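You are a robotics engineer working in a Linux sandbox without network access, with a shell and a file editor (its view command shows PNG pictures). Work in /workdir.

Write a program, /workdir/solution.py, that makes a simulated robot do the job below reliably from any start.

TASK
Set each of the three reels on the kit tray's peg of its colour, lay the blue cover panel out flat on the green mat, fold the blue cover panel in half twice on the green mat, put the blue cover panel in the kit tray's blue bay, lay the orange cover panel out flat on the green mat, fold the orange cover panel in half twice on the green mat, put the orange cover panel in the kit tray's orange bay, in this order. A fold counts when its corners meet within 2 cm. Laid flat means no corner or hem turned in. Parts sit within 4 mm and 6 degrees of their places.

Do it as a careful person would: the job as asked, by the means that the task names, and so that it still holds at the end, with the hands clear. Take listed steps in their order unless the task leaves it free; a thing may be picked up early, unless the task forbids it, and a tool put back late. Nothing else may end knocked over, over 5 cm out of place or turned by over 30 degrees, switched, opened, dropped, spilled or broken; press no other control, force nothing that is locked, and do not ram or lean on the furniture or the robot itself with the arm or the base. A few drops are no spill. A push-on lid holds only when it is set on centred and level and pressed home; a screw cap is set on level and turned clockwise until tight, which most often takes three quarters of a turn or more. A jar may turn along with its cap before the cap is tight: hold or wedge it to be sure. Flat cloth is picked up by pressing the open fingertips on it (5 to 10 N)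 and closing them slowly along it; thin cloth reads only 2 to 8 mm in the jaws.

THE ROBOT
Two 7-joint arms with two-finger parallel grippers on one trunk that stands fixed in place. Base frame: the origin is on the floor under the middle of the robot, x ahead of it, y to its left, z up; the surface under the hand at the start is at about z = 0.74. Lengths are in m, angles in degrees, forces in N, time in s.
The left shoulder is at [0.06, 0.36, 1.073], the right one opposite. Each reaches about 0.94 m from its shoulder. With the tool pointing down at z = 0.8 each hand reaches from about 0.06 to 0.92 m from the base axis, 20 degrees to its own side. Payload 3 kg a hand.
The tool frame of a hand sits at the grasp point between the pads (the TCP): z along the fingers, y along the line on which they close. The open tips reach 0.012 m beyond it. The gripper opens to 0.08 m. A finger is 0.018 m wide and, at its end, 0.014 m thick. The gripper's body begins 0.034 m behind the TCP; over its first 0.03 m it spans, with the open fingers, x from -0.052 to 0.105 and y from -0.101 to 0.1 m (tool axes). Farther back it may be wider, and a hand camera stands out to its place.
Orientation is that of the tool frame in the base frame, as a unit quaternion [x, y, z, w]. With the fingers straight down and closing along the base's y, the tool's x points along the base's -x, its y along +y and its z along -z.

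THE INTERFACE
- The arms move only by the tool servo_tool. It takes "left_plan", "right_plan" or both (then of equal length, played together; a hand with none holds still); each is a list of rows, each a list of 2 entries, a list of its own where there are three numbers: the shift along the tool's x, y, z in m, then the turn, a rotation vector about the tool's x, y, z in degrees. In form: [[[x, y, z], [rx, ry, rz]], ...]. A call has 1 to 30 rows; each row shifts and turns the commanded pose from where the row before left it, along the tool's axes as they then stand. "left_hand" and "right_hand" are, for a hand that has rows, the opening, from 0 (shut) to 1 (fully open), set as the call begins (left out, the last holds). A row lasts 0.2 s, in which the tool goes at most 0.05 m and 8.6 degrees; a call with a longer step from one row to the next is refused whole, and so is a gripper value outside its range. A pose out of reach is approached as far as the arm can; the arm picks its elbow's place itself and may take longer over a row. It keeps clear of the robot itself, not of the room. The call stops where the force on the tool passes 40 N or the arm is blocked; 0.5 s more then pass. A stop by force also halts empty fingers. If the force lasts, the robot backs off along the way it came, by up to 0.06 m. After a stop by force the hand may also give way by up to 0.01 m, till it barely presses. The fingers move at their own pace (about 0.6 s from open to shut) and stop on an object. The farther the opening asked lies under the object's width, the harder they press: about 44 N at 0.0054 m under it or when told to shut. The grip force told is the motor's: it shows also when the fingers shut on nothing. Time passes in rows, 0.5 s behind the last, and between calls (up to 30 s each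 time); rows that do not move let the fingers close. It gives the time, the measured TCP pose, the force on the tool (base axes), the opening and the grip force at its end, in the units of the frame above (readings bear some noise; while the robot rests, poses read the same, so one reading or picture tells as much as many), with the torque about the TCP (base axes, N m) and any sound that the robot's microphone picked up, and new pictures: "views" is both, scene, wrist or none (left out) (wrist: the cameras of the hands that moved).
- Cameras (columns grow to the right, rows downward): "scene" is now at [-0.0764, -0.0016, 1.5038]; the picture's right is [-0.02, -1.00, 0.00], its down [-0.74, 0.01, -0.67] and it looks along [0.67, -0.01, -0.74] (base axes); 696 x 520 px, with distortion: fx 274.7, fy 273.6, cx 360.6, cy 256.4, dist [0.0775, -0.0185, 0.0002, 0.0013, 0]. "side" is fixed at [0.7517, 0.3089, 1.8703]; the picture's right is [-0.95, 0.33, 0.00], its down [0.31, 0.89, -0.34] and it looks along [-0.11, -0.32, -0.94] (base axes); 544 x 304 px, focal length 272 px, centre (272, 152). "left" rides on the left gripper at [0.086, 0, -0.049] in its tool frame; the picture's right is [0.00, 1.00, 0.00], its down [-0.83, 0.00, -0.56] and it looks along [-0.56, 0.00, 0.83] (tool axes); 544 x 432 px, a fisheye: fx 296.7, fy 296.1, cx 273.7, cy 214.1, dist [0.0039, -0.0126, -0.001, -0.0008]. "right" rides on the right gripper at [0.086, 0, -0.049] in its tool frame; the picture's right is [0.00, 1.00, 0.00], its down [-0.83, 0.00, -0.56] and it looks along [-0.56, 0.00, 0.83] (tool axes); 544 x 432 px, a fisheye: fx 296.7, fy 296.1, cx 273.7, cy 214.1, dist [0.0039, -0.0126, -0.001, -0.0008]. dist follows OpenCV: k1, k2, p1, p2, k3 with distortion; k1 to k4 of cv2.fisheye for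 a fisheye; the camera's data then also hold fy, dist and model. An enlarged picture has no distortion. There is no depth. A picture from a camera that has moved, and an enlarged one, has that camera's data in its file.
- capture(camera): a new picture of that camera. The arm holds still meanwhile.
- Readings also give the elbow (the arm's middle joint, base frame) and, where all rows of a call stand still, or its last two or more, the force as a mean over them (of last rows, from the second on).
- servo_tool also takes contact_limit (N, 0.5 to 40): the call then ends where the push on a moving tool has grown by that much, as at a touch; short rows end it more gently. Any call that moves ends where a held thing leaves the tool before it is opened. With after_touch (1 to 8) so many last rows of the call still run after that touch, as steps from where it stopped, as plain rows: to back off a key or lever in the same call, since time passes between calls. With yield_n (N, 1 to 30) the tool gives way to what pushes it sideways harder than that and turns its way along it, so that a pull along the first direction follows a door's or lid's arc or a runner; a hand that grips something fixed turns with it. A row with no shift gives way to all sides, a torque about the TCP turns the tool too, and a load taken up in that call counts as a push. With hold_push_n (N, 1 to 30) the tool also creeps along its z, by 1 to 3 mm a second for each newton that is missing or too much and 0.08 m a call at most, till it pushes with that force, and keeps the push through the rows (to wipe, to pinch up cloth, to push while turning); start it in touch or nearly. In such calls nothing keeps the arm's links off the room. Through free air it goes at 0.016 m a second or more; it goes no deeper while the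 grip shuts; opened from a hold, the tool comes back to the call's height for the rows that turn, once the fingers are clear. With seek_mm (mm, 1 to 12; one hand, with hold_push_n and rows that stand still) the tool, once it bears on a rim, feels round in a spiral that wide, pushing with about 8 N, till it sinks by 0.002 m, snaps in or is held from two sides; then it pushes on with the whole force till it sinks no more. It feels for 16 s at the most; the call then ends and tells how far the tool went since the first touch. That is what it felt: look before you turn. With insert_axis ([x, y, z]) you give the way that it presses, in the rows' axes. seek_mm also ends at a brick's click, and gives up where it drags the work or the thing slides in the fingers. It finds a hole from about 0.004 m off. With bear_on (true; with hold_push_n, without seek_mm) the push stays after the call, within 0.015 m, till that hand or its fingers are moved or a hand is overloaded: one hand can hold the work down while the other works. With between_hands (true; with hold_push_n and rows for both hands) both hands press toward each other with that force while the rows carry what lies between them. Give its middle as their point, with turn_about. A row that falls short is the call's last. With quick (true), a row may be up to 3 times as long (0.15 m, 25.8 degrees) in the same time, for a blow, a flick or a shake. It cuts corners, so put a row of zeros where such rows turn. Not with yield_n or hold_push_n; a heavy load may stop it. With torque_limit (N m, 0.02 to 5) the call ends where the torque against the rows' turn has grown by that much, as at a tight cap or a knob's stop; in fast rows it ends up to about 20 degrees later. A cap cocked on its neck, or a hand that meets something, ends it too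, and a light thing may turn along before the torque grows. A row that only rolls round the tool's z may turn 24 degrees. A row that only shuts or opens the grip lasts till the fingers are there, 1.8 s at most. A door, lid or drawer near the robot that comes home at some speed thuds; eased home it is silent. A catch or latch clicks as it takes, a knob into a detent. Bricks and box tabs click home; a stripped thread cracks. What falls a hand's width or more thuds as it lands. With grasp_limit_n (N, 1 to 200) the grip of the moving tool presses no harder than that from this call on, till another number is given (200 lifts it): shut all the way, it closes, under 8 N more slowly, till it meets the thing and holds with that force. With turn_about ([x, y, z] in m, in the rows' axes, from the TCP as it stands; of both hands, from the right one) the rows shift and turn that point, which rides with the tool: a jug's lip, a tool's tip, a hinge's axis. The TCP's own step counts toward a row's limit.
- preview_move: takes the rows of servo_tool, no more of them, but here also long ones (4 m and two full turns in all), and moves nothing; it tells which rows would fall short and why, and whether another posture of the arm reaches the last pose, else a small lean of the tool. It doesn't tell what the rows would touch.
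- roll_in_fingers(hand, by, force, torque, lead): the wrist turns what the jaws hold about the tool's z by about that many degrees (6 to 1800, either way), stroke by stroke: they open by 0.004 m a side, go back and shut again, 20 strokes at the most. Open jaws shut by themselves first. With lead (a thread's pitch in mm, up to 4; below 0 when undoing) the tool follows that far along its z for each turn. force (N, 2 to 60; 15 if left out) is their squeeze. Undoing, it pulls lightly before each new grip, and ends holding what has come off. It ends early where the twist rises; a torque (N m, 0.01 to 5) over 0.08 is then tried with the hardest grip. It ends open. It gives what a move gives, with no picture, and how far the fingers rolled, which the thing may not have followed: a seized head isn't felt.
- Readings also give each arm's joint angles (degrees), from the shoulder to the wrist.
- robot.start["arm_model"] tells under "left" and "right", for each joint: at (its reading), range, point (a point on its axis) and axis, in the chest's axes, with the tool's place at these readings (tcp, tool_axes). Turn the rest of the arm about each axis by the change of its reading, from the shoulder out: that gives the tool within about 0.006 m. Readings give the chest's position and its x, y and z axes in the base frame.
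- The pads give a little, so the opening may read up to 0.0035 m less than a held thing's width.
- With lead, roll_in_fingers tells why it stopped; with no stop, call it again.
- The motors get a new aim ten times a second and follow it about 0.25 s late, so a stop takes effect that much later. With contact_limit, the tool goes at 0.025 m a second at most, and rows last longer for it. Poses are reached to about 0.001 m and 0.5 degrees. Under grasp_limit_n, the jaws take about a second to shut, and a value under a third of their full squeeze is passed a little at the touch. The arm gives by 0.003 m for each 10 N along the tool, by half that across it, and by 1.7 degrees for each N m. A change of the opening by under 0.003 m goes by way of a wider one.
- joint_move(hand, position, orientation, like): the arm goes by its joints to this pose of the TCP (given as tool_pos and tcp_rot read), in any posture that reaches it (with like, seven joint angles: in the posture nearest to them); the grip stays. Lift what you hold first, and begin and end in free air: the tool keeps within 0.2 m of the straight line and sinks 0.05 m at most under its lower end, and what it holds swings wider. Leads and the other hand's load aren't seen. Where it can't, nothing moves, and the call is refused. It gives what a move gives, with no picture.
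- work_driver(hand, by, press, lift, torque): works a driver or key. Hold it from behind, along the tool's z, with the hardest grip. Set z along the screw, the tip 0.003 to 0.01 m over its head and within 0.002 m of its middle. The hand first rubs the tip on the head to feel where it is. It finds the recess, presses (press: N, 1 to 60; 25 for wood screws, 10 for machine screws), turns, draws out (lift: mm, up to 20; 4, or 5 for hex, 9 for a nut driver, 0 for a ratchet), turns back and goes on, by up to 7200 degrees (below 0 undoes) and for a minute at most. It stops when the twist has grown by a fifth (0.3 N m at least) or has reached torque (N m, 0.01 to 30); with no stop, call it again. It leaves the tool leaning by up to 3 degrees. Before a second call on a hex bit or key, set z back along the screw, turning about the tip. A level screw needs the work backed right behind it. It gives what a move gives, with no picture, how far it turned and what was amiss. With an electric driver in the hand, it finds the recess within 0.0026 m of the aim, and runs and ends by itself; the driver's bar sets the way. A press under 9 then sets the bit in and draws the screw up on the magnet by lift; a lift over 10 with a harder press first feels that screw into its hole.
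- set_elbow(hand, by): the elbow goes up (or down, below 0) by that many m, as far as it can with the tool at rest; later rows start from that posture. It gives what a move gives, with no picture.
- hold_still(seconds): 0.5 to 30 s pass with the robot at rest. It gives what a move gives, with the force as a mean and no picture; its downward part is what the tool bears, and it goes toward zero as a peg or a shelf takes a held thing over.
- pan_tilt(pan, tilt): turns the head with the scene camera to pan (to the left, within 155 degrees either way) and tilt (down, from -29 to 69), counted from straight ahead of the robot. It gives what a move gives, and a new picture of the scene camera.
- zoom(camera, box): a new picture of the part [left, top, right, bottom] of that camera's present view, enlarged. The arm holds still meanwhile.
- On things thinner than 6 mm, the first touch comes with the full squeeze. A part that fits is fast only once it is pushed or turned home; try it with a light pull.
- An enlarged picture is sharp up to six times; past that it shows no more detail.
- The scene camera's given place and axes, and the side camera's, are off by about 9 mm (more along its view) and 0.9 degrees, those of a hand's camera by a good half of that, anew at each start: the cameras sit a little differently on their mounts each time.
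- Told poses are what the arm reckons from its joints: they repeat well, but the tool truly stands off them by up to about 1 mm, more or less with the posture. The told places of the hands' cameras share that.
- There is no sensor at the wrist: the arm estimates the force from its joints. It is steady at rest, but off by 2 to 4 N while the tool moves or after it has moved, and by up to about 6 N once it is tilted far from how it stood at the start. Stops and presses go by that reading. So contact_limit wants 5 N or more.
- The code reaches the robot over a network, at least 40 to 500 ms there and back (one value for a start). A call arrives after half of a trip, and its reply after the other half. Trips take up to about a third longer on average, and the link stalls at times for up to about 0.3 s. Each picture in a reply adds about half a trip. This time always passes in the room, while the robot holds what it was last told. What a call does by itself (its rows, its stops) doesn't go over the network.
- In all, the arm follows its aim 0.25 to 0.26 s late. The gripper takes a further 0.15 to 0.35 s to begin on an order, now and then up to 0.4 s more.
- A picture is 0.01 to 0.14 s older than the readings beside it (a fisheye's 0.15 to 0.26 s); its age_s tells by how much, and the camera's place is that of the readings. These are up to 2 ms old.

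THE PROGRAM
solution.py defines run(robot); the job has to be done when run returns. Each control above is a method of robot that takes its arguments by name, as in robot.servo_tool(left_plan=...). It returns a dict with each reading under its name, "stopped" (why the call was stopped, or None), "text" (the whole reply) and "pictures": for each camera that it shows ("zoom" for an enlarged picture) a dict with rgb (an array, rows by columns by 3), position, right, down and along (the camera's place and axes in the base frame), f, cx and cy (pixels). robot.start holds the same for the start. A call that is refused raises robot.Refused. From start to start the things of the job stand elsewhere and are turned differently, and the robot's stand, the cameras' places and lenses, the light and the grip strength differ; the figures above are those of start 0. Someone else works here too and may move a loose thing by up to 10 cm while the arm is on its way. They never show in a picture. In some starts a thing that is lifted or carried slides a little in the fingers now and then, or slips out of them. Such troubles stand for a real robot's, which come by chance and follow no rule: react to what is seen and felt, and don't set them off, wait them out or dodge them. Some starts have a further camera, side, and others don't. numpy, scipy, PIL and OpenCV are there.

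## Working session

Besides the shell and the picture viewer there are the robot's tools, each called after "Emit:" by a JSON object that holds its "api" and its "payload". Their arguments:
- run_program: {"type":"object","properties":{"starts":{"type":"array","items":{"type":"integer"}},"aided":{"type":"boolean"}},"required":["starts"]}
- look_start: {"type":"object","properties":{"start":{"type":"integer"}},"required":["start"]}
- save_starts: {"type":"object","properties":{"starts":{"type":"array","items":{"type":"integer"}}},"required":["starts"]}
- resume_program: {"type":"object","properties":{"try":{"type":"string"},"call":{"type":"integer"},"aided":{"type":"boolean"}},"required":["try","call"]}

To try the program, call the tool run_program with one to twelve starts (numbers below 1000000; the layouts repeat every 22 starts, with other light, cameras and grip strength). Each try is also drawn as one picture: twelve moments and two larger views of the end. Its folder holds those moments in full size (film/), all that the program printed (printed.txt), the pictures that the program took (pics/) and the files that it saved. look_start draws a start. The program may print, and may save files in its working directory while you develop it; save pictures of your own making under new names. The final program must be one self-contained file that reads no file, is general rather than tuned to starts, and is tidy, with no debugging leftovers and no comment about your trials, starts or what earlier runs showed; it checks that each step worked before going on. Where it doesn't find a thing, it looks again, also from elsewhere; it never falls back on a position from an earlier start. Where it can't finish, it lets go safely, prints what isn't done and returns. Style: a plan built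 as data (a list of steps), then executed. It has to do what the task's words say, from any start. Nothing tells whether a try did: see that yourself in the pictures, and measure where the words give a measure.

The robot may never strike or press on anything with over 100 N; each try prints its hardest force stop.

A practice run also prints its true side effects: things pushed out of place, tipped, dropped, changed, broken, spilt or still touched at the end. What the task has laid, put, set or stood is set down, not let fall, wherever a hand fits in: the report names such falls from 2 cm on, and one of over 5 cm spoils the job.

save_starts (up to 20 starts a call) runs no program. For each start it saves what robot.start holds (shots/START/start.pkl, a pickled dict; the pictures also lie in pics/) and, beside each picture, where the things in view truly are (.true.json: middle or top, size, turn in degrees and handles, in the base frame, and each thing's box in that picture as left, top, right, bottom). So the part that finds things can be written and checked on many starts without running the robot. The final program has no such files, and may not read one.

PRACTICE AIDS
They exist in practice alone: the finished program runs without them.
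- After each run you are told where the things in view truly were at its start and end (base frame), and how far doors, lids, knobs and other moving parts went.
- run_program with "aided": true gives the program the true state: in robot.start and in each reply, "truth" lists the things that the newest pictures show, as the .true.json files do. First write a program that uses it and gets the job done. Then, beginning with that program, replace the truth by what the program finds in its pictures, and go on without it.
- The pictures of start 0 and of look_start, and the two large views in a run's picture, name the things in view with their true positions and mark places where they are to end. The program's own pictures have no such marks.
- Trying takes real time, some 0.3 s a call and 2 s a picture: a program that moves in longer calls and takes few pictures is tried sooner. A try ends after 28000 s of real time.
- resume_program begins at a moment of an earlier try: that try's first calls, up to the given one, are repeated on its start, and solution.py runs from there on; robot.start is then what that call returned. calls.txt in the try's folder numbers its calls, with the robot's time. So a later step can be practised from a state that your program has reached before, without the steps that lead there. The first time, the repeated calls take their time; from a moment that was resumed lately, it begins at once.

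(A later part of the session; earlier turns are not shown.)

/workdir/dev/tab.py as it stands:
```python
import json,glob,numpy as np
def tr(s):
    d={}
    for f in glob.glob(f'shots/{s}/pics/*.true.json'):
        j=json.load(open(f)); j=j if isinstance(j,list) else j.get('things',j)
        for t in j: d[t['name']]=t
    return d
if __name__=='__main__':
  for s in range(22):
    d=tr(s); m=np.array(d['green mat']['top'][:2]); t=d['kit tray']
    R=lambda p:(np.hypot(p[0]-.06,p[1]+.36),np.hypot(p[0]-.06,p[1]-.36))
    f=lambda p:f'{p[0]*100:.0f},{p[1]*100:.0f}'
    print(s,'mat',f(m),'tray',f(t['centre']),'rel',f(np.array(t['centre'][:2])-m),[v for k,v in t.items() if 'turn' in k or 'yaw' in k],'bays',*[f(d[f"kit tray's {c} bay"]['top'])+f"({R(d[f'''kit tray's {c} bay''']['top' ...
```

```bash
cd /workdir && python3 dev/tab.py 2>/dev/null | head -40; cat dev/res.py dev/quick.py dev/mkres.py; nproc; free -g
```

```text
0 mat 59,2 tray 66,-39 rel 7,-40 [120.0] bays 76,-33(70) 56,-45(50) | reels 60,-6(62/68) 89,-8(87/94) 88,2(90/88) | B -7,32 O 21,32
1 mat 44,-14 tray 57,-37 rel 13,-23 [-100.0] bays 46,-35(40) 69,-39(63) | reels 48,1(56/55) 78,-12(76/86) 69,-15(66/81) | B -8,33 O 15,34
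2 mat 44,6 tray 56,-32 rel 12,-39 [68.0] bays 66,-36(60) 45,-28(40) | reels 71,-1(73/75) 52,5(62/55) 52,-5(56/62) | B -8,34 O 17,32
3 mat 54,-4 tray 55,-21 rel 1,-18 [-4.0] bays 54,-32(48) 56,-9(56) | reels 82,-1(84/84) 72,7(79/72) 78,-12(76/87) | B -8,31 O 15,30
4 mat 49,2 tray 61,-38 rel 12,-40 [113.0] bays 72,-34(66) 50,-43(45) | reels 54,-13(53/69) 85,6(89/84) 83,-4(84/87) | B -8,32 O 20,35
5 mat 54,-4 tray 59,-38 rel 5,-35 [96.0] bays 71,-37(65) 48,-40(42) | reels 84,-3(85/87) 81,-14(78/90) 57,-11(57/69) | B -7,35 O 20,35
6 mat 44,-4 tray 60,-41 rel 16,-38 [-95.0] bays 49,-40(43) 72,-42(66) | reels 63,-15(61/77) 66,-8(66/74) 73,2(77/75) | B -8,34 O 18,33
7 mat 44,-4 tray 49,-41 rel 5,-37 [106.0] bays 60,-38(54) 38,-44(33) | reels 51,-16(49/69) 55,-3(59/62) 66,-11(65/76) | B -8,34 O 18,31
8 mat 54,-4 tray 60,-37 rel 6,-33 [-91.0] bays 48,-37(42) 71,-37(65) | reels 76,-4(77/80) 80,-13(78/89) 60,-14(58/74) | B -6,33 O 20,26
9 mat 49,2 tray 65,-32 rel 16,-33 [-132.0] bays 56,-24(52) 73,-39(67) | reels 70,16(83/67) 53,2(60/58) 76,2(80/78) | B -7,36 O 20,35
10 mat 59,-8 tray 70,-37 rel 10,-29 [92.0] bays 81,-37(75) 58,-38(52) | reels 85,-8(84/90) 78,-1(80/81) 61,-15(59/75) | B -8,30 O 17,30
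11 mat 49,2 tray 58,-39 rel 9,-41 [-100.0] bays 47,-37(41) 70,-41(64) | reels 44,-11(45/60) 74,-3(76/78) 58,-8(60/68) | B -7,35 O 18,32
12 mat 49,-8 tray 64,-47 rel 15,-38 [-97.0] bays 52,-46(47) 75,-48(70) | reels 75,-9(74/83) 60,-12(59/72) 49,-20(46/70) | B -6,35 O 17,37
13 mat 49,2 tray 54,-36 rel 5,-37 [-80.0] bays 43,-38(37) 66,-34(60) | reels 71,7(78/71) 58,-10(58/70) 50,-6(53/60) | B -8,36 O 21,27
14 mat 49,2 tray 60,-39 rel 11,-41 [93.0] bays 72,-39(66) 49,-40(43) | reels 78,-7(77/83) 71,-9(71/79) 51,-11(51/65) | B -7,35 O 20,34
15 mat 49,2 tray 50,-18 rel 1,-20 [-173.0] bays 48,-7(51) 51,-30(46) | reels 80,3(83/81) 69,-18(66/83) 76,-15(73/87) | B -8,35 O 17,33
16 mat 49,2 tray 59,-36 rel 10,-37 [-98.0] bays 47,-34(41) 70,-37(64) | reels 76,-7(76/82) 62,-15(60/75) 56,2(63/61) | B -7,37 O 15,26
17 mat 49,2 tray 62,-35 rel 14,-36 [113.0] bays 73,-30(67) 52,-39(46) | reels 47,-8(50/60) 55,2(62/59) 59,-11(59/71) | B -8,34 O 15,34
18 mat 49,-8 tray 57,-46 rel 8,-38 [93.0] bays 69,-45(63) 46,-47(41) | reels 72,-24(67/89) 79,-8(78/85) 71,-6(71/77) | B -9,32 O 17,35
19 mat 54,-4 tray 62,-36 rel 8,-32 [16.0] bays 65,-47(60) 59,-24(54) | reels 78,-9(77/85) 85,-6(84/89) 59,-0(64/64) | B -7,34 O 16,38
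20 mat 59,2 tray 70,-40 rel 11,-41 [117.0] bays 80,-34(74) 59,-45(54) | reels 84,-13(81/92) 88,10(94/86) 65,-1(68/70) | B -8,31 O 21,31
21 mat 49,2 tray 65,-37 rel 16,-39 [-97.0] bays 54,-36(48) 77,-39(71) | reels 48,-4(53/58) 44,-16(43/64) 75,-1(77/78) | B -8,34 O 20,26


def resumed(robot,mounted=True):
    robot.start.setdefault('pictures',{}); robot.start['pictures']['scene']=robot.capture(camera='scene')['pictures']['scene']
    b=Bench(robot); b.mat=np.array([0.490427412459846, -0.08581980260318398]); b.table=b.mat+TABLE_FROM_MAT; b.arms.middle=b.mat[1]
    b.eyes.errors={k:np.array(v) for k,v in {'left': [0.0024900300247225177, -0.0017205180958478538, 0.001647905987934847, 0.005473880300700815, -0.009759245348355126, 0.00040605957097362587], 'right': [-0.0006051279788348205, 0.0035329367306845905, 0.003660594422997078, -0.01066729283159939, -0.00040943733165872486, 0.005994574731897861], 'scene': [-0.003536370336550044, 0.0003682025974002167, 0.003631837428693646, 0.009892620603772172, 0.011932606955503253, -0.009703405496171526]}.items()}
    b.arms.call('capture',camera='scene')
    t=TR['kit tray']; o=np.array(TR["kit tray's orange bay"]['top'][:2]); c=np.array(t['centre'][:2]); b.tray=Tray(c,heading(o-c)-90)
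    if mounted: b.mounted=set(REELS)
    return b
carry_out_=carry_out
def carry_out(bench,name,action,arguments,attempts=2): return carry_out_(bench,name,action,arguments,attempts if 'reel' in name else 1)
# mkres.py run : writes dev/res.py with the calibration of that run
import pickle,sys,numpy as np
L=pickle.load(open(f'/workdir/runs/{sys.argv[1]}/log.pkl','rb'))[-1]
open('/workdir/dev/res.py','w').write(f'''

def resumed(robot,mounted=True):
    robot.start.setdefault('pictures',{{}}); robot.start['pictures']['scene']=robot.capture(camera='scene')['pictures']['scene']
    b=Bench(robot); b.mat=np.array({L['mat'].tolist()}); b.table=b.mat+TABLE_FROM_MAT; b.arms.middle=b.mat[1]
    b.eyes.errors={{k:np.array(v) for k,v in {({k:v.tolist() for k,v in L['errors'].items()})}.items()}}
    b.arms.call('capture',camera='scene')
    t=TR['kit tray']; o=np.array(TR["kit tray's orange bay"]['top'][:2]); c=np.array(t['centre'][:2]); b.tray=Tray(c,heading(o-c)-90)
    if mounted: b.mounted=set(REELS)
    return b
''')
2
               total        used        free      shared  buff/cache   available
Mem:               3           0           3           0           0           3
Swap:              0           0           0
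```

```bash
cd /workdir && for d in runs/047_*; do echo "== $d"; grep -E "pinch|above blue.*H |STOP|see blue" $d/trace.txt | tail -7 | cut -c1-210; done 2>&1 | head -110
```

```text
== runs/047_start106
[78 t146 w252] see blue @-93,315 yaw 4.7 size 293,349 area 0.981 diag 435,426 | F open 0.98 -218,482,-49 -209,142,-29 57,152,0 34,493,-1 top2
[88 t165 w290] see blue @-18,320 yaw -2.5 size 296,349 area 0.995 diag 434,448 | F open 1.0 -156,494,-2 -161,153,0 121,140,0 126,482,-1 top1
[96 t184 w356] see blue @1,6 yaw -0.5 size 299,350 area 1.009 diag 437,450 | F open 1.0 -143,176,0 -137,-165,0 145,-168,0 138,174,2 top2
[97 t184 w358] see blue @0,5 yaw -0.4 size 297,350 area 1.006 diag 438,450 | F open 1.0 -143,176,0 -137,-165,0 145,-168,0 138,174,2 top2
[105 t205 w417] pinch l:-115,5,14 y0 r0.54 F8 w1.7 r:135,7,15 y180 r0.63 F8 w2.0
[112 t222 w479] above blue @3,9 yaw -0.6 size 299,173 area 0.488 | H near -11,6 far -12,2 ang -1.8 top22
[128 t254 w588] above blue @2,5 yaw -2.4 size 296,177 area 0.495 | H near -12,5 far -12,3 ang -1.8 top11
== runs/047_start128
[86 t120 w199] see blue @-17,320 yaw -3.4 size 299,348 area 1.001 diag 433,449 | F open 1.0 -153,495,-2 -162,155,0 120,139,0 129,479,-1 top7
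[94 t136 w291] see blue @1,4 yaw 0.4 size 298,351 area 1.012 diag 439,449 | F open 1.0 -145,173,0 -135,-169,0 146,-168,0 135,173,2 top2
[95 t136 w293] see blue @-0,4 yaw 0.4 size 297,350 area 1.008 diag 439,450 | F open 1.0 -145,173,0 -135,-169,0 146,-168,0 135,173,2 top2
[102 t150 w328] pinch l:-116,3,14 y0 r0.54 F5 w1.8 r:134,8,15 y181 r0.63 F4 w1.8
[109 t166 w394] above blue @-2,10 yaw -0.1 size 299,180 area 0.520 | H near 9,6 far 11,-16 ang 0.4 top15
[113 t173 w420] STOP iron row 8 (right hand): the force on the tool passed its limit at 40 N (t r:-57,-60,14 y90 r0.43 F4 w79.8
[125 t188 w484] above blue @-2,7 yaw 0.4 size 298,186 area 0.510 | H near 10,7 far 11,-20 ang 1.2 top16
== runs/047_start150
[97 t147 w302] see blue @4,3 yaw -0.5 size 299,351 area 1.016 diag 439,451 | F open 1.0 -142,173,0 -136,-168,0 145,-171,0 138,171,2 top2
[105 t158 w323] see blue @3,1 yaw -0.3 size 299,348 area 1.007 diag 437,448 | F open 1.0 -144,170,0 -136,-169,0 145,-171,0 136,168,1 top4
[106 t158 w324] see blue @2,1 yaw -0.1 size 297,348 area 1.000 diag 435,448 | F open 1.0 -144,170,0 -136,-169,0 145,-171,0 136,168,1 top4
[113 t172 w365] pinch l:-114,-1,15 y1 r0.55 F7 w2.0 r:136,3,15 y181 r0.63 F8 w2.0
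[120 t186 w427] above blue @4,9 yaw -0.6 size 296,172 area 0.485 | H near -13,2 far -13,2 ang -2.9 top22
[124 t193 w447] STOP iron row 8 (right hand): the force on the tool passed its limit at 40 N (t r:-51,-62,14 y90 r0.44 F4 w80.0
[136 t209 w504] above blue @2,2 yaw -2.2 size 291,178 area 0.491 | H near -9,1 far -9,-8 ang -3.1 top15
== runs/047_start172
[93 t152 w299] see blue @2,4 yaw -0.1 size 297,352 area 1.012 diag 438,450 | F open 1.0 -144,176,0 -137,-165,0 144,-167,0 136,174,2 top2
[94 t152 w301] see blue @2,3 yaw -0.4 size 297,349 area 1.007 diag 439,450 | F open 1.0 -144,176,0 -137,-165,0 144,-167,0 136,174,2 top2
[101 t169 w348] pinch l:-114,4,15 y-1 r0.54 F6 w1.8 r:136,5,15 y180 r0.63 F6 w2.0
[108 t185 w408] above blue @-2,10 yaw 0.6 size 298,175 area 0.498 | H near -2,13 far -3,-1 ang 2.4 top14
[112 t193 w434] STOP iron row 8 (right hand): the force on the tool passed its limit at 40 N (t r:-55,-63,15 y91 r0.43 F1 w80.0
[124 t211 w488] above blue @-3,9 yaw 1.0 size 296,176 area 0.497 | H near -5,10 far -5,1 ang 2.4 top10
[160 t267 w786] STOP scoop2 row 2 (right hand): the held thing left the tool; the commanded pose  r:2,5,15 y92 r0.52 F0 w9.5
== runs/047_start18
[88 t116 w192] see blue @-94,314 yaw 4.8 size 295,350 area 0.986 diag 437,427 | F open 0.98 -218,484,-49 -209,144,-29 57,154,0 34,495,-1 top2
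[97 t130 w227] see blue @-17,321 yaw -3.8 size 298,348 area 0.996 diag 435,448 | F open 1.0 -152,499,-2 -164,160,0 118,141,0 129,481,0 top2
[105 t146 w294] see blue @1,3 yaw 0.5 size 299,350 area 1.011 diag 438,451 | F open 1.0 -146,173,0 -134,-168,0 147,-166,0 134,175,2 top2
[106 t146 w296] see blue @1,3 yaw 0.5 size 298,350 area 1.008 diag 439,450 | F open 1.0 -146,173,0 -134,-168,0 147,-166,0 134,175,2 top2
[113 t162 w337] pinch l:-115,-0,14 y1 r0.55 F6 w1.6 r:135,7,14 y181 r0.63 F4 w1.6
[120 t176 w394] above blue @-2,9 yaw -0.7 size 302,177 area 0.503 | H near -8,4 far -8,0 ang 0.0 top12
[156 t226 w652] STOP scoop2 row 2 (right hand): the held thing left the tool; the commanded pose  r:3,25,14 y93 r0.53 F2 w9.5
== runs/047_start194
[97 t152 w294] see blue @-2,4 yaw 0.6 size 297,350 area 1.003 diag 437,449 | F open 1.0 -148,173,0 -136,-168,0 145,-166,0 132,175,2 top3
[104 t169 w342] pinch l:-116,2,14 y1 r0.54 F7 w1.6 r:132,7,15 y181 r0.63 F9 w1.8
[111 t184 w404] above blue @7,9 yaw -0.7 size 297,173 area 0.491 | H near -9,5 far -10,1 ang -2.2 top23
[113 t188 w416] STOP iron row 9 (right hand): the force on the tool passed its limit at 40 N (t r:-80,-63,14 y89 r0.41 F2 w80.0
[115 t192 w434] STOP iron row 8 (right hand): the force on the tool passed its limit at 40 N (t r:-48,-63,14 y90 r0.44 F2 w80.0
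[117 t196 w451] STOP iron row 8 (right hand): the force on the tool passed its limit at 40 N (t r:-17,-63,15 y89 r0.46 F3 w80.0
[127 t209 w508] above blue @5,1 yaw -2.4 size 287,179 area 0.490 | H near -4,4 far -3,-15 ang -2.6 top22
== runs/047_start216
[104 t146 w290] see blue @2,5 yaw -0.5 size 298,351 area 1.007 diag 438,450 | F open 1.0 -142,175,0 -136,-166,0 146,-169,0 139,172,2 top3
[112 t162 w339] pinch l:-114,6,14 y-0 r0.54 F5 w1.9 r:136,6,14 y180 r0.63 F7 w1.9
[119 t176 w398] above blue @6,9 yaw -1.3 size 299,173 area 0.487 | H near -13,5 far -13,2 ang -2.7 top24
[121 t180 w410] STOP iron row 9 (right hand): the force on the tool passed its limit at 40 N (t r:-81,-61,14 y89 r0.41 F2 w79.9
[122 t181 w413] STOP iron row 1 (right hand): the force on the tool passed its limit at 40 N (t r:-80,-61,14 y89 r0.41 F4 w79.9
[123 t183 w426] STOP iron row 8 (right hand): the force on the tool passed its limit at 40 N (t r:-50,-61,14 y89 r0.44 F1 w79.9
[135 t199 w491] above blue @2,2 yaw -3.4 size 289,177 area 0.489 | H near -8,3 far -7,-10 ang -3.1 top16
== runs/047_start238
[110 t166 w372] above blue @1,8 yaw -1.5 size 302,178 area 0.499 | H near -8,3 far -8,1 ang -1.0 top12
[112 t170 w381] STOP iron row 9 (right hand): the force on the tool passed its limit at 40 N (t r:-86,-59,14 y89 r0.40 F-0 w80.0
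[113 t171 w386] STOP iron row 1 (right hand): the force on the tool passed its limit at 40 N (t r:-86,-59,14 y89 r0.41 F0 w80.0
[114 t173 w398] STOP iron row 8 (right hand): the force on the tool passed its limit at 40 N (t r:-56,-61,14 y88 r0.43 F-1 w80.0
[115 t174 w401] STOP iron row 1 (right hand): the force on the tool passed its limit at 40 N (t r:-55,-61,14 y88 r0.43 F1 w80.0
[116 t176 w413] STOP iron row 8 (right hand): the force on the tool passed its limit at 40 N (t r:-24,-60,14 y89 r0.46 F0 w80.0
[126 t189 w451] above blue @-1,8 yaw -1.1 size 299,176 area 0.498 | H near -9,2 far -9,1 ang -1.0 top11
== runs/047_start260
[85 t142 w235] see blue @-19,319 yaw -2.4 size 297,348 area 0.993 diag 433,448 | F open 1.0 -157,490,-2 -161,151,0 121,139,0 125,480,-1 top1
[93 t160 w303] see blue @3,4 yaw -0.2 size 298,351 area 1.013 diag 439,449 | F open 1.0 -141,173,0 -135,-168,0 146,-171,0 140,170,1 top2
[94 t160 w305] see blue @2,4 yaw -0.4 size 297,351 area 1.008 diag 439,449 | F open 1.0 -141,173,0 -135,-168,0 146,-171,0 140,170,1 top2
[102 t180 w357] pinch l:-113,5,14 y-0 r0.54 F8 w1.8 r:137,5,14 y180 r0.63 F6 w1.8
[109 t197 w424] above blue @5,9 yaw -1.3 size 297,174 area 0.493 | H near -9,5 far -10,-3 ang -2.0 top23
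[111 t202 w439] STOP iron row 9 (right hand): the force on the tool passed its limit at 40 N (t r:-82,-60,14 y89 r0.41 F3 w79.6
[125 t225 w529] above blue @5,4 yaw -2.9 size 288,179 area 0.496 | H near -3,6 far -3,-16 ang -2.2 top20
== runs/047_start40
[18 t24 w31] STOP mount_reel row 7 (right hand): the held thing left the tool; the commanded pose  r:197,-187,152 y99 r0.63 F2 w0.0
[32 t48 w60] STOP mount_reel row 3 (right hand): it sank and bears again, or is held from two side r:84,-375,52 y94 r0.52 F2 w49.6
[74 t100 w158] see blue @-94,315 yaw 5.0 size 294,350 area 0.980 diag 435,425 | F open 0.98 -218,484,-49 -209,144,-29 57,154,0 34,495,-1 top2
[83 t114 w192] see blue @-17,319 yaw -2.7 size 298,348 area 0.996 diag 434,449 | F open 1.0 -155,495,-2 -160,155,0 122,141,0 127,483,-1 top2
[91 t130 w256] see blue @1,2 yaw 0.5 size 298,351 area 1.011 diag 437,449 | F open 1.0 -146,172,0 -134,-169,0 148,-167,0 135,174,2 top3
[92 t130 w258] see blue @1,2 yaw 0.5 size 298,351 area 1.007 diag 439,450 | F open 1.0 -146,172,0 -134,-169,0 148,-167,0 135,174,2 top3
[101 t148 w310] pinch TROUBLE the fingers did not get hold of the cloth l:-117,3,15 y0 r0.54 F-0 w0.0 r:135,5,14 y181 r0.63 F5 w0.0
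== runs/047_start62
[78 t106 w169] see blue @-94,314 yaw 5.1 size 294,350 area 0.983 diag 435,426 | F open 0.98 -218,484,-49 -209,144,-29 57,154,0 34,495,-1 top2
[87 t119 w196] see blue @-17,320 yaw -2.8 size 296,349 area 0.996 diag 434,449 | F open 1.0 -154,497,-2 -161,156,0 121,142,0 128,484,-1 top1
[96 t136 w262] see blue @3,3 yaw 0.4 size 298,351 area 1.015 diag 439,450 | F open 1.0 -143,174,0 -133,-168,0 149,-167,0 137,175,2 top2
[97 t136 w264] see blue @3,3 yaw 0.2 size 298,350 area 1.009 diag 439,451 | F open 1.0 -143,174,0 -133,-168,0 149,-167,0 137,175,2 top2
[105 t151 w308] pinch l:-113,1,14 y1 r0.55 F8 w1.9 r:138,5,14 y181 r0.63 F6 w1.9
[112 t165 w362] above blue @-2,8 yaw -0.5 size 302,177 area 0.506 | H near -9,4 far -9,1 ang -0.2 top12
== runs/047_start84
[88 t128 w219] see blue @-93,315 yaw 4.7 size 293,349 area 0.983 diag 435,428 | F open 0.98 -219,484,-49 -210,144,-29 56,154,0 33,495,-1 top2
[97 t142 w255] see blue @-18,321 yaw -2.9 size 297,349 area 0.999 diag 435,450 | F open 1.0 -156,497,-2 -163,157,0 119,142,0 126,484,-1 top1
[105 t159 w315] see blue @2,4 yaw -0.7 size 298,350 area 1.011 diag 438,450 | F open 1.0 -142,178,0 -138,-163,0 144,-168,0 138,173,2 top3
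[106 t159 w317] see blue @2,4 yaw -0.9 size 298,350 area 1.006 diag 438,452 | F open 1.0 -142,178,0 -138,-163,0 144,-168,0 138,173,2 top3
[113 t174 w362] pinch l:-114,6,15 y-1 r0.54 F6 w1.8 r:136,4,15 y179 r0.63 F7 w1.8
[120 t189 w422] above blue @0,10 yaw -0.5 size 298,177 area 0.501 | H near -6,6 far -5,0 ang 0.4 top14
[128 t202 w469] STOP scoop2 row 2 (right hand): the held thing left the tool; the commanded pose  l:105,73,14 y-90 r0.65 F1 w17.7 r:104,-58,16 y89 r0.58 F2 w16.5
```

```bash
cd /workdir && cat dev/mode.py; ls runs | tail -12; ls runs/062_start62 | head -30; for r in 060 061 062; do echo == $r; grep -h "^MODE" runs/${r}_start62/*.py 2>/dev/null; cat runs/${r}_start62/printed.txt | cut -c1-200; done; grep -l "held thing left" runs/04[3-7]*/trace.txt; grep -h "MOVE\|TROUBLE" runs/04[56]*/trace.txt | cut -c1-330 | head -30
```

```text
MODE=[0,(0.02,(45,42,8),(138,137,0,0)),(0.02,(225,59,0,0),(258,16,-8,0),(267,6,-10,0))]
051_start62
052_start62
053_start62
054_start62
055_start62
056_start62
057_start62
058_start62
059_start62
060_start62
061_start62
062_start62
calls.txt
film
film.png
log.pkl
my_001_resumed.png
my_003_run.png
my_005_run.png
my_009_run.png
pics
printed.txt
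solution.py
trace.txt
== 060
MODE=[(0.02,(45,42,8),(100,100,0)),(0.02,(138,137,0)),(0.02,(165,113,0)),(0.02,(195,86,0)),(0.02,(225,59,0)),(0.02,(250,34,-4)),(0.02,(268,14,-8),(277,6,-10))]
(100, 100, 0) 3,4,1 10,-3,1 192,-6,111 192,-7,112
(138, 137, 0) 2,4,1 10,-3,1 154,-5,149 154,-6,150
(165, 113, 0) 2,4,1 10,-3,1 127,-6,124 127,-7,126
(195, 86, 0) 2,4,1 10,-3,1 98,-5,96 97,-6,98
(225, 59, 0) 2,4,1 10,-3,1 68,-6,70 68,-7,72
(250, 34, -4) 2,4,1 10,-3,1 41,-4,45 41,-5,47
(277, 6, -10) 1,4,2 10,-3,0 14,-6,16 13,-7,19
Q MAX 18 1,8,1 10,2,0 -5,-5,2 -7,-5,1 top24
== 061
MODE=[7.6,(0.02,(45,42,8),(138,137,0,4)),(0.02,(225,59,0,6),(258,16,-8,6),(267,6,-10,6))]
(138, 137, 0, 4) -2,4,1 10,-3,0 154,-2,148 154,-3,150
(267, 6, -10, 6) -4,3,1 10,-3,0 24,1,15 23,0,18
Q MAX 21 -13,3,1 3,1,0 7,-2,3 2,-3,2 top20
== 062
MODE=[0,(0.02,(45,42,8),(138,137,0,0)),(0.02,(225,59,0,0),(258,16,-8,0),(267,6,-10,0))]
(138, 137, 0, 0) -1,3,1 10,-3,0 154,-6,148 154,-7,150
(267, 6, -10, 0) -3,3,4 10,-3,1 24,-5,15 24,-6,18
Q MAX 22 -12,6,1 1,-0,0 8,-2,2 2,-2,2 top22
runs/045_start2/trace.txt
runs/046_start1/trace.txt
runs/046_start6/trace.txt
runs/047_start172/trace.txt
runs/047_start18/trace.txt
runs/047_start40/trace.txt
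runs/047_start84/trace.txt
[64 t104 w168] take_reel TROUBLE the black reel is no longer where it was
[64 t104 w168] mount_reel TROUBLE the black reel is no longer where it was
[229 t312 w755] pinch TROUBLE the fingers did not get hold of the cloth
[45 t61 w112] take_reel TROUBLE the blue reel is no longer where it was
[50 t67 w125] take_reel TROUBLE the blue reel is no longer where it was
[55 t75 w138] take_reel TROUBLE the blue reel is no longer where it was
[60 t81 w150] take_reel TROUBLE the blue reel is no longer where it was
[18 t24 w38] mount_reel TROUBLE a move was stopped in row 8 (right hand): the held thing left the tool; the commanded pose is now the measured one
[147 t258 w582] pinch TROUBLE the fingers did not get hold of the cloth
[168 t257 w669] slide TROUBLE the left hand fell short of [  0.53    0.185   1.17  -70.      0.      0.   ] l:-131,383,45 y-0 r0.27 F-0 w80.1
[101 t145 w275] pinch TROUBLE the fingers did not get hold of the cloth l:-106,17,15 y-3 r0.39 F-0 w0.0 r:125,6,15 y177 r0.66 F1 w0.0
[34 t47 w72] mount_reel TROUBLE a move was stopped in row 7 (right hand): the held thing left the tool; the commanded pose is now the measured one r:211,-92,150 y85 r0.63 F2 w0.0
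```

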